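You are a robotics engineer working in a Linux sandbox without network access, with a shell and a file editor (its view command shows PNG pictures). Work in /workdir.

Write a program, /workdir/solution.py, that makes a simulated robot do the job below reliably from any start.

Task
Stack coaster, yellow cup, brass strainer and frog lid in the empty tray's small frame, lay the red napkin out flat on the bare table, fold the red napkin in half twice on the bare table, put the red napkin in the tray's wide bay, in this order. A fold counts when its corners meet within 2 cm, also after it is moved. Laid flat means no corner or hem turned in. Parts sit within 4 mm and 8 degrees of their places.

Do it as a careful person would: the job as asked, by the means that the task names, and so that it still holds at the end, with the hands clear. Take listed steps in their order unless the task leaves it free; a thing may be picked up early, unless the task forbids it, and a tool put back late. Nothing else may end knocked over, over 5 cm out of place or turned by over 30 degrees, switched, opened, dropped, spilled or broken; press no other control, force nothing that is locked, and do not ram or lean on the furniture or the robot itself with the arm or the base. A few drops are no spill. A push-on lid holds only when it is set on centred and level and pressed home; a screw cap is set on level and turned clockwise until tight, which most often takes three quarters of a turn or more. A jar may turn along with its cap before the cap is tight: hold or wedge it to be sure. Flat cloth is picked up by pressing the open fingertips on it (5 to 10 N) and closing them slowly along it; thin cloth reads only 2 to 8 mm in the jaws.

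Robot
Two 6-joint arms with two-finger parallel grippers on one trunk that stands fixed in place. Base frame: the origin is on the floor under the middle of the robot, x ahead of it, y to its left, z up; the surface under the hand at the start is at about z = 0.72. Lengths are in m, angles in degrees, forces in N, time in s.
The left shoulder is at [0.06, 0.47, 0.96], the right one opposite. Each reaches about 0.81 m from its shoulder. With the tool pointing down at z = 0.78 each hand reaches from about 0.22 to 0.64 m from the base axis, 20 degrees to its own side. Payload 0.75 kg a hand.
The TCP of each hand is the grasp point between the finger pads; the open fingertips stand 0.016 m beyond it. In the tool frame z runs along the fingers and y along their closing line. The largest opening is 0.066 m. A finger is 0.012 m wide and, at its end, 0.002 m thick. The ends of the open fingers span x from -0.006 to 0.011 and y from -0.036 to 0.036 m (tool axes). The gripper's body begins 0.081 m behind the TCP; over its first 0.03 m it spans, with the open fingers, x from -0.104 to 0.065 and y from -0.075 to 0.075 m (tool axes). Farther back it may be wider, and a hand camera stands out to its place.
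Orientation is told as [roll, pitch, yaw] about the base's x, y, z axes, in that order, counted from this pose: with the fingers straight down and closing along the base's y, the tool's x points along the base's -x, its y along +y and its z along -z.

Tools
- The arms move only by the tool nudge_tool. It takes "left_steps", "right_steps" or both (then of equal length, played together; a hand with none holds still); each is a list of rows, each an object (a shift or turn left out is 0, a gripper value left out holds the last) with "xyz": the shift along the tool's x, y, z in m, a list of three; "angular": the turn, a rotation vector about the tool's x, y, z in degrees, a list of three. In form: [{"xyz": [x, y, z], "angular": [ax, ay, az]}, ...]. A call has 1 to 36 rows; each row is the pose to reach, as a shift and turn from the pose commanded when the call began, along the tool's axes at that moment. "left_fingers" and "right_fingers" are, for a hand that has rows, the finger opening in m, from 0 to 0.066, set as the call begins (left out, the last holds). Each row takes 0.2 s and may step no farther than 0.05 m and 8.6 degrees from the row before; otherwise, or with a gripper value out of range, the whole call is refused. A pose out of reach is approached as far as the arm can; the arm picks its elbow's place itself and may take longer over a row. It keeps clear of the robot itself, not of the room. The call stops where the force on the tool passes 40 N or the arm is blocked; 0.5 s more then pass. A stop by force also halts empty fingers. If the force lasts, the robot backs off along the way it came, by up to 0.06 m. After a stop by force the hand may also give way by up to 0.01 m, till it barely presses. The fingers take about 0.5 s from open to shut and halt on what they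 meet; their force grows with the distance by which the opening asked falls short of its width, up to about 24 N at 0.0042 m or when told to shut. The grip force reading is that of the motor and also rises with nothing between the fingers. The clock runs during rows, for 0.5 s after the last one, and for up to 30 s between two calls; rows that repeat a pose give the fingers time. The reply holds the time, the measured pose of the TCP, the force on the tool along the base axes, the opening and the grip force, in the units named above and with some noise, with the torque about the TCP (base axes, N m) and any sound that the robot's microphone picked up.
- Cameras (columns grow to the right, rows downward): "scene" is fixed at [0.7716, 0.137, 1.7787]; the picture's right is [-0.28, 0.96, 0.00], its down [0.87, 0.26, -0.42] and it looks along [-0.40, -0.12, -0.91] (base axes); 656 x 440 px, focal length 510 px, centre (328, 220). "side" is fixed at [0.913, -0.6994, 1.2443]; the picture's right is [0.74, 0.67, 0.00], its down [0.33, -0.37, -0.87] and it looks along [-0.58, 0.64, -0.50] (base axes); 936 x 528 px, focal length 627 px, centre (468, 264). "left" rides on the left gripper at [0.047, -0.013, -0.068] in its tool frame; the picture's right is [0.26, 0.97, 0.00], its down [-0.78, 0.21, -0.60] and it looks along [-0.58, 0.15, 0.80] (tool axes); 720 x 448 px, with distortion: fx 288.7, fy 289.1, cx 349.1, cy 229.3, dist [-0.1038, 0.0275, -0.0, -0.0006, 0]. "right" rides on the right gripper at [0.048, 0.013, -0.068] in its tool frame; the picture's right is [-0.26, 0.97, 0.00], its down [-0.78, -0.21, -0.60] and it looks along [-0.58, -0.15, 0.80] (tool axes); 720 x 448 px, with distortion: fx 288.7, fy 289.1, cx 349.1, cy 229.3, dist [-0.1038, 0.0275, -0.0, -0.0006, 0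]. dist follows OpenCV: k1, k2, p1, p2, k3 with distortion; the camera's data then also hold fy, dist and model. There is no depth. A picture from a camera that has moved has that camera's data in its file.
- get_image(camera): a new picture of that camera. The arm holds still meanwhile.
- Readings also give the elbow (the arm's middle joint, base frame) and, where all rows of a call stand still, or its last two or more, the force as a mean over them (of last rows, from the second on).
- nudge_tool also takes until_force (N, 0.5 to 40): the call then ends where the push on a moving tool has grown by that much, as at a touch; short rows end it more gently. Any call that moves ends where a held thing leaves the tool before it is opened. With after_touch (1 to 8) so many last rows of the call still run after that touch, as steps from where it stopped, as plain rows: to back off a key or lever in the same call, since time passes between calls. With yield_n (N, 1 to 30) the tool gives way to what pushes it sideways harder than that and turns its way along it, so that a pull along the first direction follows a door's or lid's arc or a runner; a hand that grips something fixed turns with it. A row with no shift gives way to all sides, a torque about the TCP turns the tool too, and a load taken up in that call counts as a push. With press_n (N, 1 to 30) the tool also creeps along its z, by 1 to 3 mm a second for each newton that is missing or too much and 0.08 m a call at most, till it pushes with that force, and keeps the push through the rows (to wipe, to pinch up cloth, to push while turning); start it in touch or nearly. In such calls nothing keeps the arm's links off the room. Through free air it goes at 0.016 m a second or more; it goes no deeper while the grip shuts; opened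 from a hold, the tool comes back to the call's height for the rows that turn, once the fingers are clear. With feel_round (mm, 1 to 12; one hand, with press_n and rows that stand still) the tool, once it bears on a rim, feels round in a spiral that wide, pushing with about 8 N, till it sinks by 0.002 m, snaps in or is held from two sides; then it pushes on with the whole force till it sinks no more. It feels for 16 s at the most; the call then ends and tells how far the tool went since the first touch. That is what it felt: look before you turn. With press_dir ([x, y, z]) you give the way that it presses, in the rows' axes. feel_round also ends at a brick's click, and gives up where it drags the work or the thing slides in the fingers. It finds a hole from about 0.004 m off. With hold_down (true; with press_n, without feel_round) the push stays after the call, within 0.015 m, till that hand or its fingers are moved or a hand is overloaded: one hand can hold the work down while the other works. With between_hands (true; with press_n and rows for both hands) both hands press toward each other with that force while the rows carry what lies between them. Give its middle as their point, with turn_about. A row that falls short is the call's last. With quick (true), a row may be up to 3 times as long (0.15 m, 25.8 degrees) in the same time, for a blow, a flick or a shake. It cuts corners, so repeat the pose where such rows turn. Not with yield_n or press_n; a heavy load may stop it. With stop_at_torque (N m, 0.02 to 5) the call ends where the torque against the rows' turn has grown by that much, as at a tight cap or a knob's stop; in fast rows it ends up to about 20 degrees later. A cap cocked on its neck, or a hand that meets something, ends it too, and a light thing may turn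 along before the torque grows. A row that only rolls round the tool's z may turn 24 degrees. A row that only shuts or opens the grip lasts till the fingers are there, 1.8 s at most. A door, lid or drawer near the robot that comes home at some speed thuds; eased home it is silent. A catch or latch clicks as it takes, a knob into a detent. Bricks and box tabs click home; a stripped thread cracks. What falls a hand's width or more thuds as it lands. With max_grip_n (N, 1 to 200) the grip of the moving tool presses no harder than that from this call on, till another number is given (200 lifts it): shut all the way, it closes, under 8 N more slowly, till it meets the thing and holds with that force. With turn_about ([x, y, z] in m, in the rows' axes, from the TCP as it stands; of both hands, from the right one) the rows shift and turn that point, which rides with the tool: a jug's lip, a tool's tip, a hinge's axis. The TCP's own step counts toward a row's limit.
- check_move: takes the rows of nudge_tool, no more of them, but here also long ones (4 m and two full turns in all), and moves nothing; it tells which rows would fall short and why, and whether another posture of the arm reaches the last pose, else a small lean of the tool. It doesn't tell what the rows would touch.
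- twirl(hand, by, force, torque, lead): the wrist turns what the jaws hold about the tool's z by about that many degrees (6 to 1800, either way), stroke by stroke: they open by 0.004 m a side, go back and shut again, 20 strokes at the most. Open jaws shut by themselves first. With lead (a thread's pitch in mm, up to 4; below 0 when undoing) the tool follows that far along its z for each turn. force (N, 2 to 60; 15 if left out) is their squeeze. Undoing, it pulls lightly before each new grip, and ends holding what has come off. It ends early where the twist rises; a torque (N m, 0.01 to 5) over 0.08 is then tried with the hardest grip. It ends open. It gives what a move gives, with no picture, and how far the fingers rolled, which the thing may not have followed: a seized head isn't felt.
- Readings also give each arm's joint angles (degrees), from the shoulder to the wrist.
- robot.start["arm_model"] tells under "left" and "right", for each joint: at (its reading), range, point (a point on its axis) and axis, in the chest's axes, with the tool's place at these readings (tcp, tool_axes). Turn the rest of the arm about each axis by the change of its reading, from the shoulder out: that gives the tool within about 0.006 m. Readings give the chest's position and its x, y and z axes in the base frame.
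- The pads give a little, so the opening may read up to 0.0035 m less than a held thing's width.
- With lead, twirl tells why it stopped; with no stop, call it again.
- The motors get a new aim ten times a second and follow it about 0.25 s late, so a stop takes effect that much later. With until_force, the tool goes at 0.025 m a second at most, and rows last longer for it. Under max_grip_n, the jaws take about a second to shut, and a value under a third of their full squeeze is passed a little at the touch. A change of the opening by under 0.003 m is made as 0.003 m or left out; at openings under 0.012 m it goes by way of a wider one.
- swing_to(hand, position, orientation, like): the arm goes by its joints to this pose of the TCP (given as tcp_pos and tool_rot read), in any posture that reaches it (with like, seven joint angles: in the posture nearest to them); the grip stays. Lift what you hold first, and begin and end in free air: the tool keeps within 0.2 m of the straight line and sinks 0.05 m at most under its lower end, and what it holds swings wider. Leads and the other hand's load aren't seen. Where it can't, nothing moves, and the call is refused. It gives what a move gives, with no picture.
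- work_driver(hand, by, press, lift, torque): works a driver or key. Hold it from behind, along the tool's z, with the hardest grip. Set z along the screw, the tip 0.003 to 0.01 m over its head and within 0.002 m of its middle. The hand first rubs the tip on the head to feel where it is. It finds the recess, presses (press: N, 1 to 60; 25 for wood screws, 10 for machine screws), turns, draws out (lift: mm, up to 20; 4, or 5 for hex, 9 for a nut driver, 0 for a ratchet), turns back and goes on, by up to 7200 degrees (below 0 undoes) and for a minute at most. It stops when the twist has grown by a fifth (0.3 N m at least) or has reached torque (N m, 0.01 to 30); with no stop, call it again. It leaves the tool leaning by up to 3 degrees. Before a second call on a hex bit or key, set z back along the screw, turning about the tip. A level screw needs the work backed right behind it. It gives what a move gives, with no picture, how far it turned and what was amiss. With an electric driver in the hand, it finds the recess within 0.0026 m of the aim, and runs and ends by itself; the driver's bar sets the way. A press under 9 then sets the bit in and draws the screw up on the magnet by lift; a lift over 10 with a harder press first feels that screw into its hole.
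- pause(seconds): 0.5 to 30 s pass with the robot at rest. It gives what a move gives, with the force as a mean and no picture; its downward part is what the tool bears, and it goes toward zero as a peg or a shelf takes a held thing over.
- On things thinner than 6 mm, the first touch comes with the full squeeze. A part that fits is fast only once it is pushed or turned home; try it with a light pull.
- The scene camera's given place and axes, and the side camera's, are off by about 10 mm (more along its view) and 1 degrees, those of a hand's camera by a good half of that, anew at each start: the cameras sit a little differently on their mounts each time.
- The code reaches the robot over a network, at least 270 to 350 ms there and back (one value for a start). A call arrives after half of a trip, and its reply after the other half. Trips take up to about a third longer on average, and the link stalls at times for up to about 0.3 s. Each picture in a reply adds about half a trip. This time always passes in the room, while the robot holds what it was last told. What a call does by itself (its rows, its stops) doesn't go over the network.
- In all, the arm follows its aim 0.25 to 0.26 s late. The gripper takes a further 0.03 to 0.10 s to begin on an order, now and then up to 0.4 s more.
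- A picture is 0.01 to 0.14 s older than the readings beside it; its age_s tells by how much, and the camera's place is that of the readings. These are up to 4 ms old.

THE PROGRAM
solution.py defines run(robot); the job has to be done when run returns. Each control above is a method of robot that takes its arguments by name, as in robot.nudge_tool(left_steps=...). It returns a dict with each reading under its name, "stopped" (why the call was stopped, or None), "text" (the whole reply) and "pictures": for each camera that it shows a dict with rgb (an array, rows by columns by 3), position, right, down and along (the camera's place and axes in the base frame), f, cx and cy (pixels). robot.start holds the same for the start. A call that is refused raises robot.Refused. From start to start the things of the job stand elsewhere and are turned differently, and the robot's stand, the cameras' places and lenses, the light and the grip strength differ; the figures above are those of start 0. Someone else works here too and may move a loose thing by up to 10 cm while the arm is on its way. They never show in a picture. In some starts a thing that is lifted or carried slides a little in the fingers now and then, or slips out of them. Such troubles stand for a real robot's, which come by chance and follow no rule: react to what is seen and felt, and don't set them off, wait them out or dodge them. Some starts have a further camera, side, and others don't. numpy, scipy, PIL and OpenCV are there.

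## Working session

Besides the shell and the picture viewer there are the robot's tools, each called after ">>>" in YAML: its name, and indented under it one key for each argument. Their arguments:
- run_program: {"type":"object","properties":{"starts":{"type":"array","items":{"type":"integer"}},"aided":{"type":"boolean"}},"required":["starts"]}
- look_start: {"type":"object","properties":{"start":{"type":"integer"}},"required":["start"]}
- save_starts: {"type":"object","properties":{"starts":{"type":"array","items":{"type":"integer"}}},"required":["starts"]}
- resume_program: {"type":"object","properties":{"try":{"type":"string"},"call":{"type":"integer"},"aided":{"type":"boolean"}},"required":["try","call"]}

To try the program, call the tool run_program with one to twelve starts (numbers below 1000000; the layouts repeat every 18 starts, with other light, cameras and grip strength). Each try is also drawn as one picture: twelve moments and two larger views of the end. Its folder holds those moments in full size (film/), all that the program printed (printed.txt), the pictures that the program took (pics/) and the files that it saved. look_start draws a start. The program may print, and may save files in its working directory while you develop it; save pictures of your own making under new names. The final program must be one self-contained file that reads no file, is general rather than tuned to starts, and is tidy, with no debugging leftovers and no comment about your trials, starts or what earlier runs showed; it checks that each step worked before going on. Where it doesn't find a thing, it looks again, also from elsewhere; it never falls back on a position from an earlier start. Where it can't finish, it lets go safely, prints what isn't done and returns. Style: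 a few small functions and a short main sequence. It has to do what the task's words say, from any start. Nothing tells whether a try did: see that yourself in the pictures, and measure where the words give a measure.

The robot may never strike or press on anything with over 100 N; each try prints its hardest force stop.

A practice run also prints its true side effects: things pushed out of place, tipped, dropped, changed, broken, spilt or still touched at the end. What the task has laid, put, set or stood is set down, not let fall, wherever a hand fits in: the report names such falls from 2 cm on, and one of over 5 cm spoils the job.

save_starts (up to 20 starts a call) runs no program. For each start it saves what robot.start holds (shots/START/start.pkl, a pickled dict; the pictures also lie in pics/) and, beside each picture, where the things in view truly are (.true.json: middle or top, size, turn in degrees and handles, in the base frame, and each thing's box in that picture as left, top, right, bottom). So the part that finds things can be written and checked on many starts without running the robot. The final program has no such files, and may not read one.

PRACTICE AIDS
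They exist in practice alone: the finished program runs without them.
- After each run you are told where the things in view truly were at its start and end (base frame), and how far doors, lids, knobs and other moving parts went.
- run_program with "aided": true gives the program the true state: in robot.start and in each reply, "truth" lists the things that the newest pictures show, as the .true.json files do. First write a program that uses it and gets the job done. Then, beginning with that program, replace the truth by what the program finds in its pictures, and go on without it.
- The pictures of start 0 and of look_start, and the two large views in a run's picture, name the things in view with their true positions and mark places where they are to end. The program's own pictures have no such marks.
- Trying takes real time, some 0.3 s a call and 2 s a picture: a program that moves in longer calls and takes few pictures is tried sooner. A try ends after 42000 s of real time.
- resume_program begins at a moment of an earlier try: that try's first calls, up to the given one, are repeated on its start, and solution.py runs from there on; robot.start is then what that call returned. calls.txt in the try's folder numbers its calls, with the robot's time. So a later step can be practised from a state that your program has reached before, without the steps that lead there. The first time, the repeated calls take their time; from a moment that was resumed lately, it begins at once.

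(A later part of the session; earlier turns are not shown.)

```bash
cd /workdir && cat src/h_fold.py dev/hooks.py dev/st.py dev/log2.py dev/x21.py dev/x25.py dev/x26.py; cat v4.sh; cat dev/q.txt
```

```text
# ---------------------------------------------------------------- folding the napkin
# For each fold the hands pinch both ends of the middle line and lift the napkin by it. Then they draw it
# toward the robot and down, so that the two hanging halves come to lie on each other.
P = {}

RIDGE = (0.001, 20, 6, 3)    # how readily hands yield that hold such a line
# Stations of the two draws: distance from the end, height, and tilt of the hands.
FIRST_DRAW = [(.21, .15, 10), (.21, .125, 10), (.16, .095, 10), (.11, .08, 15), (.055, .055, 25), (0, .02, 35)]
SECOND_DRAW = [(.19, .14, 15), (.19, .115, 15), (.145, .088, 15), (.1, .072, 15), (.05, .05, 20), (0, .02, 25)]


def rims_at(rig, corners, yaws):
    """The napkin's rim at each corner, as the hand on that side sees it from above."""
    rims = [None] * 4
    for pair in ((0, 1), (3, 2)):
        rig.travel({arm: aimed(at_height(corners[k], 0), yaw, 0, .09) for arm, k, yaw in zip(rig.arms, pair, yaws)},
                   over=.07, grip=.06)
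        for arm, k in zip(rig.arms, pair):
            outline = Outline(rig.look(arm), .6 * corners[k] + .4 * corners.mean(0), .14)
            rims[k] = outline.rim[outline.real]
    return rims


def side_middle(corners, rims, a, b, bias=0.0):
    """The point of the rim halfway from corner a to corner b, or None if the rim is not there."""
    along = unit((corners[b] - corners[a]) * [1, 1, 0])
    out = np.cross(along, UP) * np.sign(np.cross(along, UP) @ (corners[a] - corners.mean(0)))
    near = [rims[k][norm((rims[k] - corners[k])[:, :2]) < .045] for k in (a, b)]
    if not all(map(len, near)):
        return None
    ends = [rim[np.argmax(rim @ (way * along + .3 * out))] for rim, way in zip(near, (-1, 1))]
    middle = np.mean(ends, 0) + along * bias
    rim = np.vstack([rims[a], rims[b]]) - middle
    rim = rim[(np.abs(rim @ along) < .03) & (np.abs(rim @ out) < .035)]
    DBG('ends', a, b, ends, middle, along, out, rim)
    return at_height(middle + out * np.median(rim @ out), .002) if len(rim) > 30 else None


def edge_pose(point, yaw, lean):
    """A hand with the lowest part of its fingertips on a point."""
    return hand_pose(point, yaw, lean) @ frame(position=[-.0025 - .0085 * np.clip(lean / 8, -1, 1), 0, 0])


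def line_grips(rig, points, yaws, width, like):
    """Both hands' poses on two points: in reach, clear of each other and leaning about as they would like."""
    leans = np.arange(-50, 51, 5)
    picks = np.indices((len(leans), len(leans))).reshape(2, -1)
    poses = {arm: np.array([edge_pose(point, yaw, lean) for lean in leans])[pick]
             for arm, point, yaw, pick in zip(rig.arms, points, yaws, picks)}
    strain = rig.room.strain(poses, {arm: width for arm in rig.arms}).max(1)
    best = np.argmin(((leans[picks].T - like) ** 2).sum(1) / 1e6 + strain)
    DBG('grips', leans[picks[:, best]], strain[best], points)
    return {arm: poses[arm][best] for arm in poses}


def land(rig, arm, goal, force):
    """Presses the open fingertips on the cloth, again and again until they are centred on the goal."""
    aim = goal
    for attempt in range(4):
        rig.move(lifted({arm: aim}, .03))
        rig.move({arm: aim}, speed=0.04, free=False)
        rig.press(arm, force, 3)
        miss = (arm.tip - goal[:3, 3]) * [1, 1, 0]
        if abs(miss @ goal[:3, 1]) < .0012 and norm(miss) < .003:
            break
        aim = shifted(aim, -miss)


def pinch_line(rig, goals, widths, force):
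    """Shuts both hands on the cloth at once, so that one ridge rises between them."""
    width = dict(zip(rig.arms, widths))
    rig.travel(lifted(goals, .04), over=.06, give=RIDGE, grip=width, max_grip_n=200)
    DBG('before', goals, width)
    for arm in sorted(goals, key=lambda arm: goals[arm][0, 3]):
        land(rig, arm, goals[arm], force)
    down = -unit(sum(arm.pose[2, :3] for arm in goals))
    for narrower in P.get('stages', (.04, .016))[max(widths) < .045:]:
        rig.stay(rig.arms, 2, {arm: min(narrower, width[arm]) for arm in width}, press_n=force, press_dir=down.tolist())
        DBG('stage', goals, width)
    rig.stay(rig.arms, grip=0)
    return has_cloth(*goals)


def carried(held, place, yaw, tilt):
    """The hands that hold a line, moved so that it lies at a place across a heading, and tilted toward that."""
    left, right = (pose[:3, 3] for pose in held.values())
    motion = level(place, yaw) @ np.linalg.inv(level(at_height((left + right) / 2, 0), heading(left - right) - 90))
    return {arm: nudged(motion @ pose, np.r_[0, 0, 0, -toward(yaw + 90) * np.radians(tilt)]) for arm, pose in held.items()}


def draw_stations(held, end, way):
    return [carried(held, end + [ahead, 0, height], 0, tilt) for ahead, height, tilt in way]


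def easiest_end(rig, held, way, ends):
    """Of these ends of a draw, each with a cost, the one for which the hands have to turn aside least."""
    def cost(option):
        stations = fill(draw_stations(held, option[1], way), 0.04, 12)
        eased, strain = rig.ease(stations, RIDGE)
        twist = max(norm(gap(planned[arm], poses[arm])[1][::2]) for planned, poses in zip(stations, eased) for arm in held)
        return option[0] + 15 * strain + .2 * twist

    return min(ends, key=cost)[1]


def draw_down(rig, way, ends, pull=0.0):
    """Lifts the pinched line, pulls it taut, and draws the napkin down toward the robot. False if it is lost."""
    line = rig.left.tip - rig.right.tip
    held = {arm: shifted(arm.pose, unit(line) * pull * side) for arm, side in zip(rig.arms, (1, -1))}
    (ahead, height, tilt), yaw, end = way[0], heading(line) - 90, easiest_end(rig, held, way, ends)
    first, last = at_height(rig.right.tip + line / 2, height), end + [ahead, 0, height]
    rig.steer(lifted(held, .03), give=RIDGE, speed=0.08)
    rig.steer(lifted(held, height - .005), give=RIDGE, speed=0.08)
    rig.steer(*[carried(held, first + (last - first) * share ** 2, yaw * (1 - share), tilt * share)
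                for share in (.25, .5, .75, 1)], give=RIDGE, speed=0.1)
    DBG('over', end)
    rig.steer(*draw_stations(held, end, way[1:]), give=RIDGE, speed=0.06)
    DBG('down', end)
    kept = has_cloth(*rig.arms)
    rig.stay(rig.arms, grip=.025)
    rig.steer({arm: shifted(arm.pose, [-.012, 0, .03]) for arm in rig.arms}, speed=0.05)
    rig.steer(lifted(now(rig.arms), .05), give=FREE)
    return kept


def ends_near(room, x, y, half):
    """Points where a draw of this half width can end, each with its distance from the best place."""
    x = max(room.edge + .016, x)
    low, high = lane(room, x, half)
    return [(abs(aside - y) + ahead, at_height([x + ahead, aside], 0))
            for aside in np.linspace(max(low, -.1), max(min(high, .07), low), 13) for ahead in (0, .02)]


def fold_once(rig, corners):
    """Folds the flat napkin in half, to one side of the robot's middle."""
    yaw = heading(corners[0] - corners[1] + corners[3] - corners[2]) - 90
    rims = rims_at(rig, corners, (yaw - 90, yaw + 90))
    left, right = side_middle(corners, rims, 0, 3, P.get('bl', -.003)), side_middle(corners, rims, 1, 2, P.get('br', -.003))
    if left is None or right is None:
        return False
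    line = heading(left - right)
    goals = line_grips(rig, [left - toward(line) * .012, right + toward(line) * .012], (line - 180, line), .04, (15, 15))
    if not pinch_line(rig, goals, [P.get('w1', .04)] * 2, P.get('f1', 8)):
        return let_go(rig, rig.arms)
    ends = [(cost + 5 * max(0, .03 - abs(end[1])), end) for cost, end in ends_near(rig.room, .33, P.get('y1', .045), SIDE / 2 + .012)]
    return draw_down(rig, FIRST_DRAW, ends, P.get('pull1', .007))


def iron(rig, corners):
    """Presses the first crease flat."""
    along, middle = unit(corners[0] - corners[1]), corners[:2].mean(0)
    yaw = heading(along) - 90
    for offsets in ((.115, -.03), (.03, -.115)):
        goals = {arm: edge_pose(at_height(middle + along * offset + toward(yaw) * .008, .002), yaw, 15)
                 for arm, offset in zip(rig.arms, offsets)}
        rig.travel(lifted(goals, .04), over=.05, give=LEVEL, grip=.045)
        rig.steer(goals, give=LEVEL, speed=0.04, free=False)
        rig.stay(rig.arms, 4, **rig.left.pressing(10))
        rig.steer(lifted(goals, .045))


def fold_again(rig, corners):
    """Folds the strip in half. The hand on whose side it lies takes the far hems, well inside so that both come along."""
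    yaw, side = heading(corners[0] - corners[1]) - 90, P.get('side') or (1 if corners[:, 1].mean() > 0 else -1)
    if P.get('iron'):
        iron(rig, corners)
    rims = rims_at(rig, corners, (yaw, yaw))
    crease, hems = side_middle(corners, rims, 1, 0), side_middle(corners, rims, 2, 3)
    if crease is None or hems is None:
        return False
    line = heading(hems - crease)
    points = [hems - toward(line) * P.get('in', .02), crease + toward(line) * .008][::side]
    if not pinch_line(rig, line_grips(rig, points, (line, line), .064, (-15, 20)[::side]), [P.get('w2', .056), P.get('wn', .056)][::side], P.get('f2', 10)):
        return let_go(rig, rig.arms)
    return draw_down(rig, SECOND_DRAW, ends_near(rig.room, .36 if side > 0 else .34, .05, SIDE / 4 + .02)) and side


# ---------------------------------------------------------------- stowing the napkin

def open_corner(rig, guess, outward):
    """Where the outermost hems at the folded napkin's open corner meet, as the left hand sees it."""
    rig.travel({rig.left: aimed(at_height(guess, 0), outward, -5, .09)}, over=.1, grip=.064)
    outline = Outline(rig.look(rig.left), guess, .08, .006)
    rim = outline.rim[outline.real]
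    if outline.area < .001:
        raise Trouble("the folded napkin is not where it was laid")
    rim = rim[norm(rim - rim[np.argmax(rim @ toward(outward))]) < .045]
    return at_height(sum(way * max(rim @ way) for way in (toward(outward + 45), toward(outward - 45))), 0)


def lift_packet(rig, guess, outward):
    """Gathers the four corners in the left hand and lifts the folded napkin by them."""
    arm, corner = rig.left, open_corner(rig, guess, outward)
    if not sweep(rig, {arm: stance(rig, arm, corner, outward + 180, .064, P.get('bite', .034), 0, True)[1](corner)}, .064):
        return False
    grip, inward = arm.pose, -toward(outward)
    rig.steer(*[{arm: shifted(grip, UP * rise + inward * back)} for rise, back in ((.04, 0), (.13, .03), (.22, .07))],
              free=False)
    return has_cloth(arm)


def lay_packet(rig, corner, yaw):
    """Draws the hanging napkin down along a heading, so that its open corner comes to lie at this point."""
    arm = rig.left

    def hand(back, height, lean):
        return {arm: hand_pose(corner - toward(yaw) * back + UP * height, yaw, lean)}

    rig.steer(hand(.21, .22, 0), free=False)
    rig.steer(hand(.2, .17, 0), hand(.16, .145, 15), hand(.095, .115, 15), hand(.033, .055, 25), speed=0.1, free=False)
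    rig.steer(hand(0, .012, 25), speed=0.05)
    held = has_cloth(arm)
    let_go(rig, [arm], .04)
    return held


def stow(rig, guess, outward):
    """Lays the folded napkin in the tray's wide bay."""
    corner, yaw = apply(TRAY.pose, [.066, -.022, .007]), TRAY.yaw - 45
    if not lift_packet(rig, guess, outward):
        return False
    rig.steer(lifted(now([rig.left]), .09), {rig.left: hand_pose(corner - toward(yaw) * .12 + UP * .31, yaw, 15)}, free=False)
    return lay_packet(rig, corner, yaw)


def DBG(*a):
    pass
# ---- dev hooks
import sys, re, pickle, os, time, builtins, traceback
np.set_printoptions(precision=4,suppress=True,linewidth=200)
T0=time.time(); LOGF=open('dev.txt','w')
def log(*a):
    print(*a,file=LOGF); LOGF.flush()
class Spy:
    def __init__(s,robot):
        s.r=robot; s.start=robot.start; s.Refused=robot.Refused; s.n=0; s.T={}; s.last=robot.start; s.see(robot.start); s.pics=[]
    def see(s,r):
        for t in r.get('truth',[]) or []: s.T[t['name']]=t
    def nudge_tool(s,**k):
        s.n+=1; r=s.r.nudge_tool(**k); s.see(r); s.last=r
        hs=[h for h in ('left','right') if h+'_steps' in k]
        log(f"#{s.n} t={r['t']} rt={time.time()-T0:.0f}",len(k[hs[0]+'_steps']),{a:b for a,b in k.items() if 'steps' not in a},*[f"{h[0]}:{r[h+'_tcp_pos']}{r[h+'_tool_rot']} F{r[h+'_force']} w{r[h+'_grip_width']}" for h in hs],r['stopped'] or '',[l for l in r['text'].split('\n') if not re.match(r't:|(left|right)_(tcp_pos|tool_rot|force|torque|grip_width|grip_force|joint angles|elbow):|chest |stops so|\w+ joints allow',l)] or '')
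        return r
    def get_image(s,**k):
        s.n+=1; r=s.r.get_image(**k); s.see(r); log(f'#{s.n} pic',k)
        s.pics.append((s.n,k['camera'],{a:b for a,b in s.last.items() if a not in('pictures','arm_model')},{a:b for a,b in r['pictures'][k['camera']].items() if a!='rgb'},r.get('truth')))
        return r
    def __getattr__(s,a):
        def f(**k):
            s.n+=1; r=getattr(s.r,a)(**k); log(f'#{s.n}',a,r['text'][:300] if a=='check_move' else ''); return r
        return f
def load_cal(rig,run):
    for arm in rig.arms:
        p=pickle.load(open(f'/workdir/{run}/p2_{arm.side}.pkl','rb'))[0]
        arm.error=np.r_[p[:6],p[18:21],p[6:12]]
        arm.error[4]+=p[16]*0.0
def nap(R,*cams):
    for c in cams or ['scene']: R.get_image(camera=c)
    t=R.T['red napkin']; log('NAP',t['own_corners'],t['lies_open'],t['top_z']); return np.array(t['own_corners'])
JL=[]
_move=Rig.move
def _spy_move(self,*st,**k):
    pre={a:(a.joints.copy(),a.play.copy()) for a in st[0]}; ok=_move(self,*st,**k)
    for a,g in st[-1].items():
        log('   miss',a.side[0],((a.tip-g[:3,3])*1000).round(1))
    return ok
Rig.move=_spy_move
def devrig(robot,run='runs/003_start0',start=0):
    R=Spy(robot)
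    if 'arm_model' not in R.start:
        log('no arm model'); R.start=dict(R.start); R.start['arm_model']=pickle.load(open(f'/workdir/shots/{start}/start.pkl','rb'))['arm_model']
    rig=Rig(R)
    if run: load_cal(rig,run)
    import glob,json
    T={t['name']:t for f in glob.glob(f'/workdir/shots/{start}/pics/*.true.json') for t in json.load(open(f))['things']}
    t=np.array(T['guest tray']['centre']); d=T['bamboo dish']; room=rig.room
    room.put('tray',t,[.095,.14,.008]); room.put('stack',[t[0],t[1]-.0915,.775],[.026,.026,.055])
    room.put('dish',d['centre'],[.086,.086,.011],d['yaw']); room.put('crate',[t[0]+.115+.2,t[1]+.04+.2,.875],[.2,.2,.155])
    return R,rig
def diag(c,i):
    d=unit(unit((c[i-1]-c[i])*[1,1,0])+unit((c[(i+1)%4]-c[i])*[1,1,0])); return d
def sides(c): return (norm((c-np.roll(c,-1,0))[:,:2])*1000).round(), (norm((c-np.roll(c,2,0))[:2,:2])*1000).round()
def hview(R,arm): return View(R.get_image(camera=arm.side)['pictures'][arm.side],arm)
def redpts(v,h=.002):
    t=v.tints-v.mount.wood; m=((t[...,0]-t[...,1]>.3)&(v.rgb[...,0]>50)&(t[...,1]<.05)).astype(np.uint8); m=cv2.morphologyEx(m,cv2.MORPH_OPEN,np.ones((3,3)))
    cs=cv2.findContours(m,cv2.RETR_EXTERNAL,cv2.CHAIN_APPROX_NONE)[0]
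    return v.ground(max(cs,key=cv2.contourArea)[:,0],h)
def popq():
    L=open('/workdir/dev/q.txt').read().strip().split('\n'); open('/workdir/dev/q.txt','w').write('\n'.join(L[1:])+'\n'); log('RES Q',L[0]); return eval(L[0])
< truncated lines 292-317 >
...,a),h); P=P[norm((P-guess)[:,:2])<r]; p=P[np.argmin(P@toward(yaw))]; log('RES see',a.side,((p-guess)*1000).round()[:2]); return p
def scenepts(R):
    return redpts(View(R.get_image(camera='scene')['pictures']['scene'],Stand()))
def span(rig): return norm(rig.left.tip-rig.right.tip)
def rpose(a,p,yaw,lean):
    """nearest pose in reach"""
    best=None
    for dy in (0,10,-10,20,-20,30,-30,40,-40):
        for le in np.arange(lean,50,3.):
            g=hand_pose(p,yaw+dy,le)
            if norm(apply(g,[0,0,-.216])-a.shoulder)<.57:
                cost=abs(dy)+1.2*(le-lean)
                if best is None or cost<best[0]: best=(cost,g)
                break
    if best is None: log('RES FAR',a.side,p); return g
    return best[1]
def tips(rig,mid,psi,half,z,lean,spread=45):
    return {a:rpose(a,at_height(np.array([*mid[:2],0])+s*half*toward(psi+90),z+FLOOR[a.side]),psi-s*spread,lean) for a,s in zip(rig.arms,(1,-1))}
def spread4(c): return (max(norm(a-b) for a in c for b in c)*1000).round(), ((c-c.mean(0))*1000).round().tolist()
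def tilted(tip,yaw,to,tilt):
    """heading yaw, fingers tilted toward heading `to`"""
    return frame(turn(-toward(to+90)*np.radians(tilt))@hand_pose(tip,yaw)[:3,:3],tip)
def mm(v): return (np.asarray(v)*1000).round().astype(int).tolist()
def loc(v,psi): return mm(np.asarray(v)@level([0,0,0],psi)[:3,:3])
def show(P):
    z=P[:3,2]; return f"hd{heading(P[:3,1])-90:.0f} t{np.degrees(np.arccos(min(1,-z[2]))):.0f}>{heading(z):.0f}"
_ease=Rig.ease
def _spy_ease(self,st,*a,**k):
    e,w=_ease(self,st,*a,**k); log('RES  STRAIN' if w>.003 and sys._getframe(1).f_code.co_name=='steer' else '   ease',round(w*1000,1),[show(p) for p in e[-1].values()]); return e,w
Rig.ease=_spy_ease
def rolled(a,low,h,tilt,w,cam=1):
    """lower fingertip at low, pointing toward heading h"""
    v=toward(h)*np.cos(np.radians(tilt))+UP*np.sin(np.radians(tilt))
    return tilted(np.array(low)+v*(w/2+.002),h+90*cam,h,tilt)
NAMES={'guest tray':TRAY,'bamboo dish':DISH,'wooden coaster':COASTER,'yellow guest cup':CUP,'brass strainer':STRAINER,'frog lid':LID}

TN={v:k for k,v in NAMES.items()}; SPY=[]
def tfoot(th):
    t=SPY[0].T.get(TN[th]); return np.array([*t['centre'][:2],t['foot_top_z'][0]]) if t else np.full(3,np.nan)
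def trel(th):
    """true foot relative to the true seat"""
    t=SPY[0].T.get(TN[th]); return mm(tfoot(th)-tfoot(TRAY)-[0,-.094,SEAT[th]]),t.get('tilt'),round(wrap(t['yaw']+90,180),1) if th is COASTER else ''
def wrapfn(name,after):
    f=globals()[name]
    def g(*a,**k):
        try: r=f(*a,**k)
        except Trouble as e: log('RES',name,'Trouble',e); raise
        try: after(r,*a,**k)
        except Exception: log('RES hookerr',traceback.format_exc()[-300:])
        return r
    globals()[name]=g
def dump(R): pickle.dump(({k:v for k,v in R.start.items() if k!='pictures'},R.pics),open('log.pkl','wb'))
# ---- states and cloth logging
def skey(r): return f"/workdir/states/{r['t']:.1f}_{r['left_joint angles'][0]:.0f}_{r['right_joint angles'][1]:.0f}.pkl"
def save(rig,tag,**extra):
    R=SPY[0]; rig.stay(rig.arms); M=(*rig.arms,rig.stand)
    pickle.dump(dict(err=[a.error for a in M],poses=[th.pose for th in THINGS],boxes=rig.room.boxes,edge=rig.room.edge,woods=[a.wood for a in M],model=R.start['arm_model'],n=R.n,tag=tag,extra=extra,floor=[a.floor for a in rig.arms],play=[a.play for a in rig.arms],sent=[a.sent for a in rig.arms]),open(skey(R.last),'wb'))
    log('RES state',tag,R.n)
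def begin(robot,force=None):
    R=Spy(robot); SPY.append(R)
    if R.start['t']<1: return R,Rig(R),None,{}
    import glob
    key=lambda f:np.array([float(x) for x in f.split('/')[-1][:-4].split('_')])
    fs=sorted(glob.glob('/workdir/states/*.pkl'),key=lambda f:np.abs(key(f)-key(skey(R.start))).sum())
    if force: fs=glob.glob(f'/workdir/states/{force}*.pkl')
    log('state file',fs[0],skey(R.start))
    S=pickle.load(open(fs[0],'rb')); R.start=dict(R.start); R.start['arm_model']=S['model']; rig=Rig(R); R.n=S['n']
    for a,e,w in zip((*rig.arms,rig.stand),S['err'],S['woods']): a.error,a.wood=e,w
    for th,p in zip(THINGS,S['poses']): th.put(p)
    for a,p,s in zip(rig.arms,S.get('play',[]),S.get('sent',[])):
        if not force: a.play,a.sent=p,s
    for a,f in zip(rig.arms,S.get('floor',[])): a.floor=f
    rig.room.boxes,rig.room.edge=S['boxes'],S['edge']
    return R,rig,S['tag'],S['extra']
HAS={}
def tc(pic=True):
    """true corners in the model's frame"""
    R=SPY[0]
    if pic:
        if HAS.get('side',True):
            try: R.get_image(camera='side')
            except Exception: HAS['side']=False; R.n-=0
        if not HAS.get('side',True): R.get_image(camera='scene')
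    if 'red napkin' not in R.T: return np.zeros((4,3))
    g=(TRAY.place-tfoot(TRAY))*[1,1,0]
    return np.array(R.T['red napkin']['own_corners'])+np.nan_to_num(g)
def tn(): t=SPY[0].T.get('red napkin',{}); return t.get('lies_open'),t.get('top_z')
def sloc(st,v): v=np.asarray(v); return mm([v@st.along,v@st.across,v[2]])
def nearest(c,p): return int(np.argmin(norm((c-p)[:,:2])))
def wide(c): return int(max(norm(a-b) for a in c for b in c)*1000)
def h_draw(r,rig,site): c=tc(); log('RES heap',mm(c-site),tn())
wrapfn('draw_out',h_draw)
def rectof(o):
    (_,wh,a)=cv2.minAreaRect(o.rim[:,:2].astype(np.float32)); c=o.corners(); return mm(sorted(wh)),round(wrap(a,90)),round(o.area/wh[0]/wh[1],2),mm(norm(c-np.roll(c,1,0)))
def h_over(r,rig,h=None):
    c=tc(False); log('RES  overview',round(r.area,4),*rectof(r),tn())
wrapfn('overview',h_over)
def h_close(r,rig,corners,w):
    c=tc(False); log('RES  close',r and [(a.side[0],nearest(c,t[0]),mm(t[0]-c[nearest(c,t[0])]),round(t[1])) for a,t in r.items()])
wrapfn('close_ups',h_close)
def h_sweep(r,rig,goals,w):
    c=tc(); log('RES  sweep',r,[(a.side[0],a.width,show(g),mm(a.tip-g[:3,3]),[mm((p-a.tip)@a.pose[:3,:3]) for p in c if norm(p-a.tip)<.05]) for a,g in goals.items()])
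wrapfn('sweep',h_sweep)
def h_spread(r,rig,site): c=tc(); log('RES  spread',sides(c),tn())
wrapfn('spread',h_spread)
def h_trail(r,rig,site):
    o=Outline(rig.look(), site + [SIDE / 2, 0, 0], .22); f=[o.tip_near(site + [.25, side * SIDE / 2, 0], .05, span=16, widest=115) for side in (1, -1)]
    log('RES  trails',r,all(f) and mm([norm(f[0][0]-f[1][0])]+[norm(t[0]-a.tip) for t,a in zip(f,rig.arms)]))
wrapfn('trails_flat',h_trail)
def h_lay(r,rig): c=tc(False); c=c[[nearest(c,p) for p in r]]; log('RES laid',mm(norm(r-np.roll(r,1,0))),'true',mm(norm(c-np.roll(c,1,0))),mm(c[:,2]-TABLE),tn())
wrapfn('lay_out',h_lay)
TOPS=[]
def top(view,mid,h=.003,r=.16):
    x,y=np.meshgrid(np.arange(r,-r,-r/150),np.arange(r,-r,-r/150),indexing='ij'); pts=np.dstack([x+mid[0],y+mid[1],0*x+TABLE+h])
    im=sample(view.rgb,view.project(pts)).copy(); TOPS.append(im); cv2.imwrite(f'top{len(TOPS)}.png',im[...,::-1])
def order(rig):
    """corner order: near-left(B), far-left(T), near-right(B), far-right(T) of the flat napkin"""
    return HAS['o1']
def DBG(n,*a):
    rig=HAS['rig']
    if n=='ends':
        i,j,ends,middle,along,out,rim=a; c=tc(False); l=lambda p:mm([(p-middle)@along,(p-middle)@out])
        log('RES  ends',i,j,[l(e) for e in ends],sorted(l(p)+mm([p[2]-TABLE]) for p in c if abs((p-middle)@out)<.06),'rim',len(rim) and mm([np.median(rim@out)]),len(rim))
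    if n=='before':
        goals,w=a; w=max(w.values()); ax=unit(goals[rig.left][:3,1]*[1,1,0]); HAS['ax']=ax=ax*np.sign(ax[0]+ax[1]); c=HAS['c0']=tc(False); L,R_=rig.arms
        HAS['own']=own=(L,L,R_,R_) if abs(ax[0])>.7 else [max(rig.arms,key=lambda x:goals[x][0,3])]*4; log('RES  before',mm([(c[i]-goals[x][:3,3])@ax for i,x in zip(HAS['o1'],own)]))
    if n=='stage' and P.get('st',0) and abs(HAS['ax'][0])<.7: stage(rig,a[0])
    if n=='grips': log('RES  grips',a[0],mm([a[1],norm(a[2][0]-a[2][1])]))
    if n=='down': HAS['end']=a[0]; log('RES  down',a[0][:2].round(3),mm([norm(rig.left.tip-rig.right.tip)]),[show(x.pose) for x in rig.arms])
_fo=fold_once
def fold_once(rig,corners):
    c=tc(False); o=HAS['o1']=[nearest(c,corners[k]) for k in (0,3,1,2)]; r=_fo(rig,corners); c=tc()
    log('RES F1',r,'T-B left',mm(c[o[1]]-c[o[0]]),'right',mm(c[o[3]]-c[o[2]]),'B',*[mm(c[i]-HAS.get('end',0)) for i in o[::2]]); return r
def stage(rig,goals,name=' stage'):
    c=tc(); ax=HAS['ax']; o=HAS['o1']
    log('RES',name,[round(a.width*1000,1) for a in rig.arms],'hand',mm([(a.tip-g[:3,3])@ax for a,g in goals.items()]),'z',mm([(a.tip-g[:3,3])[2] for a,g in goals.items()]),'moved',mm((c-HAS['c0'])[o]@ax),'now',mm([(c[i]-x.tip)@ax for i,x in zip(o,HAS['own'])]))
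def h_pl(r,rig,goals,w,f): stage(rig,goals,'pinch')
wrapfn('pinch_line',h_pl)
def h_f2(r,rig,corners):
    c=tc(); q=((c[HAS['o1']]-at_height(c.mean(0),0))*[1,r or 1,1]@level([0,0,0],45)[:3,:3]).T
    log('RES F2',r,wide(c),'diag',mm(q[0]),'fan',mm(q[1]),'z',mm(q[2]),mm(c.mean(0)-HAS['end'])[:2])
wrapfn('fold_again',h_f2)
def dg(c,o,yaw): return mm((c[HAS['o1']]-o)@level([0,0,0],yaw)[:3,:3])
def h_oc(r,rig,g,out): c=tc(False); log('RES  corner',mm(r-g)[:2],dg(c,r,out))
wrapfn('open_corner',h_oc)
def h_lp(r,rig,corner,yaw): c=tc(); log('RES  packet',r,wide(c),dg(c,corner,yaw),tn())
wrapfn('lay_packet',h_lp)
def h_stow(r,rig,tip,out):
    park(rig); v=rig.look(); top(v,apply(TRAY.pose,[0,.02,0]),.01); c=tc(); t=SPY[0].T['red napkin']; g=(TRAY.place-tfoot(TRAY))*[1,1,0]; bay=apply(TRAY.pose,[0,.044,0])
    log('RES STOW',r,wide(c),wide(c*[1,1,0]),mm(c[HAS['o1']]-bay),'box',mm((np.array(t['corners'])+g-bay)[:,:2]),tn())
wrapfn('stow',h_stow)
def variant(robot):
    r=np.random.default_rng(int(robot.start['pictures']['scene']['rgb'].sum())); return dict(iron=int(r.integers(2)))
def run(robot):
    P.update(popq() if robot.start['t']>1 else variant(robot)); STOP=P.get('stop'); log('RES P',P)
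    R,rig,tag,X=begin(robot,P.get('force')); HAS.update(rig=rig,o1=X.get('o1'))
    def sv(t): X['o1']=HAS['o1']; save(rig,t,**X); return t
    def seen():
        o=overview(rig); top(rig.look(),o.middle); return o.corners()
    try:
        if tag is None:
            survey(rig)
            for p in PARTS: stack(rig,p)
            park(rig); rig.look(); log('RES final',[trel(p)[:2] for p in PARTS]); tag=sv('stacked')
        if tag=='stacked' and STOP!=tag:
            X['corners']=lay_out(rig); top(rig.look(),X['corners'].mean(0)); tag=sv('laid')
        if tag=='laid' and STOP!=tag:
            if not fold_once(rig,X['corners']): raise Trouble('f1')
            tag=sv('t1')
        if tag=='t1' and STOP!=tag:
            X['side']=fold_again(rig,seen())
            if not X['side']: raise Trouble('f2')
            park(rig); top(rig.look(),tc(False).mean(0)-[.05,.05*X['side'],0],.008,.12); tag=sv('t2')
        if tag=='t2' and STOP!=tag:
            side=X.get('side',1); stow(rig,seen()[3 if side>0 else 2],45*side); sv('stowed')
    except Trouble as e: log('RES Trouble',e); tc()
    except Exception: log('RES Error',traceback.format_exc()[-600:])
    dump(R)
# gather experiments
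def open_corner(rig, guess, outward):
    rig.travel({rig.left: aimed(at_height(guess, 0), outward, -5, .09)}, over=.1, grip=.066)
    v=rig.look(rig.left); top(v,guess-toward(outward)*.02,.005,.06)
    outline = Outline(v, guess, .08, .004)
    rim = outline.rim[outline.real]
    far=max(rim @ toward(outward)); rim = rim[rim @ toward(outward) > far-.04]
    meet=sum(way * max(rim @ way) for way in (toward(outward + 45), toward(outward - 45)))
    log('RES  fan',mm([2*(meet@toward(outward)-far)]))
    return at_height(meet+toward(outward)*(far-meet@toward(outward)),0)
wrapfn('open_corner',h_oc)
def gather(rig,guess,outward):
    arm, corner = rig.left, open_corner(rig, guess, outward)
    ok=sweep(rig, {arm: stance(rig, arm, corner, outward + 180, .066, P.get('bite', .028), P.get('glean',0), True)[1](corner)}, .066)
    c=tc(False); log('RES swept',ok,arm.width,dg(c,at_height(arm.tip,0),outward),wide(c)); return corner
def rel(rig,name,outward): c=tc(); log('RES',name,dg(c,at_height(rig.left.tip,0),outward),wide(c),wide(c*[1,1,0]))

def flatten(rig,tip,outward):
    arm=rig.left; w=P.get('iw',.018)
    g={arm:edge_pose(at_height(tip-toward(outward)*P.get('ii',.012),.002),outward-90,0)}
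    rig.travel(lifted(g,.04),over=.05,give=LEVEL,grip=w); rig.steer(g,give=LEVEL,speed=.04,free=False)
    rig.press(arm,8,4); rel(rig,'pressed',outward); rig.steer(lifted(g,.05)); rel(rig,'IRONED',outward)
def stow(rig,guess,outward):
    arm=rig.left; home=guess
    for mode,P['bite'] in P['modes']:
        guess=gather(rig,guess,outward); grip,inward=arm.pose,-toward(outward)
        if mode=='drag':
            rig.steer({arm:shifted(grip,UP*.015)},{arm:shifted(grip,UP*.015-inward*.03)},{arm:shifted(grip,UP*.006-inward*.035)},speed=.05)
            let_go(rig,[arm],.04)
        else:
            rig.steer(*[{arm: shifted(grip, UP * rise + inward * back)} for rise, back in ((.04, 0), (.13, .03), (.22, .07))],free=False)
            rel(rig,'hanging',outward)
            lay_packet(rig,at_height(home+inward*.015,0),outward)
        rel(rig,'RELEASED',outward); guess=tc(False).mean(0); flatten(rig,guess,outward)
    open_corner(rig,guess,outward); park(rig); top(rig.look(),guess-toward(outward)*.08,.008,.12)
# hand pictures of the pinch
_DBG=DBG; CROPS=[]
def peek(rig):
    CROPS.append(np.vstack([rig.look(a).rgb[130:370,200:520] for a in rig.arms])); cv2.imwrite('peek.png',np.hstack(CROPS)[...,::-1])
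def pinch_line(rig, goals, widths, force):
    width = dict(zip(rig.arms, widths))
    rig.travel(lifted(goals, .04), over=.06, give=RIDGE, grip=width, max_grip_n=200)
    DBG('before', goals, width)
    for arm in sorted(goals, key=lambda arm: goals[arm][0, 3]):
        land(rig, arm, goals[arm], force)
    down = -unit(sum(arm.pose[2, :3] for arm in goals)); peek(rig)
    for narrower in P.get('stages', (.028, .016)):
        rig.stay(rig.arms, 2, {arm: min(narrower, width[arm]) for arm in width}, press_n=force, press_dir=down.tolist())
        stage(rig,goals,'stage'); peek(rig)
    rig.stay(rig.arms, grip=0); peek(rig)
    return has_cloth(*goals)
wrapfn('pinch_line',h_pl)
def DBG(n,*a):
    _DBG(n,*a)
    if n in('over','down'): peek(HAS['rig'])
#!/bin/sh
# v4.sh NRUNS [grep pattern] [size]: RES lines; all top views of each run in one row
cd /workdir; date; R=$(ls runs | tail -$1); for r in $R; do echo $r; grep -E "^RES ${2:-[^ ]}" runs/$r/dev.txt | grep -v -E "RES (state|Q)" | cut -c5-220; done
python3 - ${3:-240} $R <<'P'
import sys,glob
from PIL import Image,ImageDraw
s=int(sys.argv[1]); R=sys.argv[2:]; T=[sorted(glob.glob(f'runs/{r}/top*.png'))[-4:] for r in R]; n=max(1,max(map(len,T))); per=2 if len(R)>4 else 1
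W=Image.new('RGB',(s*n*per,s*((len(R)+per-1)//per)))
for i,(r,t) in enumerate(zip(R,T)):
    x,y=i%per*n*s,i//per*s
    for j,f in enumerate(t): W.paste(Image.open(f).resize((s,s)),(x+s*j,y))
    ImageDraw.Draw(W).text((x+3,y+3),r,fill=(0,255,255))
W.save('tmp/v.png')
P
```

```bash
cd /workdir && for r in runs/14[1-9]* runs/15*; do echo "$r: $(grep -E '^RES (P|F1|F2)' $r/dev.txt | cut -c5-200 | tr '\n' '|')"; done | cut -c1-420
```

```text
runs/141_start36: P {'iron': 0, 'st': 1, 'stop': 't2', 'w2': 0.056, 'stages': (0.04, 0.016, 0.009)}|F1 True T-B left [5, 11, 7] right [6, 10, 5] B [125, 138, 2] [120, -135, 2]|F2 1 43 43 [[4, -10, 1], [-11, 20, 1], [18, -13, 2], [-11, 3, 7]] [110, 60]|
runs/142_start0: P {'iron': 0, 'st': 1, 'stop': 't2', 'w2': 0.056, 'stages': (0.04, 0.016, 0.009)}|F1 True T-B left [5, 7, 5] right [6, 6, 2] B [123, 144, 7] [119, -133, 3]|F2 1 59 59 [[7, 8, 1], [-15, 28, 1], [10, -26, 1], [-1, -10, 6]] [113, 63]|
runs/143_start53: P {'iron': 0, 'st': 1, 'stop': 't2', 'w2': 0.056, 'stages': (0.04, 0.016, 0.009)}|F1 True T-B left [15, 9, 4] right [3, 1, 6] B [112, 137, 1] [119, -134, 1]|F2 1 28 28 [[-5, -7, 2], [-8, 17, 1], [6, -8, 1], [7, -3, 6]] [103, 62]|
runs/144_start53: P {'stop': 't2'}|F2 1 53 53 [[-6, -5, 1], [-15, 24, 1], [18, -19, 1], [2, -1, 5]] [111, 55]|
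runs/145_start53: P {'stop': 't2'}|F2 1 45 43 [[-8, 16, 16], [-10, 14, 1], [9, -24, 1], [9, -5, 5]] [150, -4]|
runs/146_start36: P {'modes': ('lift', 'lift')}|
runs/147_start53: P {'modes': ('drag', 'lift')}|
runs/148_start36: P {'modes': (('drag', 0.024), ('lift', 0.024))}|
runs/149_start53: P {'modes': (('lift', 0.024),)}|
runs/150_start36: P {'stop': 't1'}|F1 True T-B left [5, 10, 6] right [3, 7, 3] B [125, 140, 4] [121, -132, 3]|
runs/151_start53: P {'stop': 't1'}|F1 True T-B left [5, 17, 6] right [24, 19, 1] B [117, 138, 1] [115, -138, 1]|
runs/152_start53: P {'stop': 't2'}|F1 None T-B left [267, 33, 5] right [259, 19, -5] B [267, 121, 721] [286, -141, 727]|
runs/153_start36: P {'stop': 't2'}|F1 True T-B left [21, 16, 3] right [16, 17, 4] B [110, 133, 1] [107, -142, 1]|F2 1 71 diag [-29, 32, -22, 19] fan [-24, 14, -16, 25] z [2, 1, 3, 3] [102, 41]|
runs/154_start0: P {'stop': 't2'}|F1 True T-B left [-10, 26, 0] right [16, 29, 2] B [118, 127, 11] [104, -150, 2]|F2 1 43 diag [-10, 4, 5, 1] fan [-13, 2, -16, 27] z [1, 1, 1, 1] [111, 53]|
runs/155_start53: P {'stop': 't2'}|F1 True T-B left [7, 25, 4] right [30, 18, 1] B [108, 127, 1] [97, -145, 1]|F2 1 135 diag [-69, 45, -8, 32] fan [-34, 39, -43, 39] z [2, 1, 16, 2] [113, 15]|
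runs/156_start36: P {'stop': 't2'}|F1 True T-B left [-2, 20, 7] right [15, 24, 3] B [109, 134, 1] [99, -140, 2]|F2 1 138 diag [-16, 46, -42, 11] fan [-18, 35, -71, 53] z [1, 1, 14, 2] [108, 23]|
runs/157_start0: P {'stop': 't2'}|F1 True T-B left [-9, 14, 8] right [24, 18, 0] B [117, 139, 10] [102, -136, 1]|F2 1 51 diag [1, 10, -6, -5] fan [-14, 23, -26, 17] z [1, 1, 5, 4] [114, 62]|
runs/158_start53: P {'stop': 't1'}|F1 True T-B left [12, 9, 5] right [5, 2, 6] B [115, 139, 2] [121, -132, 1]|
runs/159_start36: P {'stop': 't1'}|F1 True T-B left [6, 9, 6] right [2, 6, 3] B [126, 139, 3] [125, -134, 3]|
```

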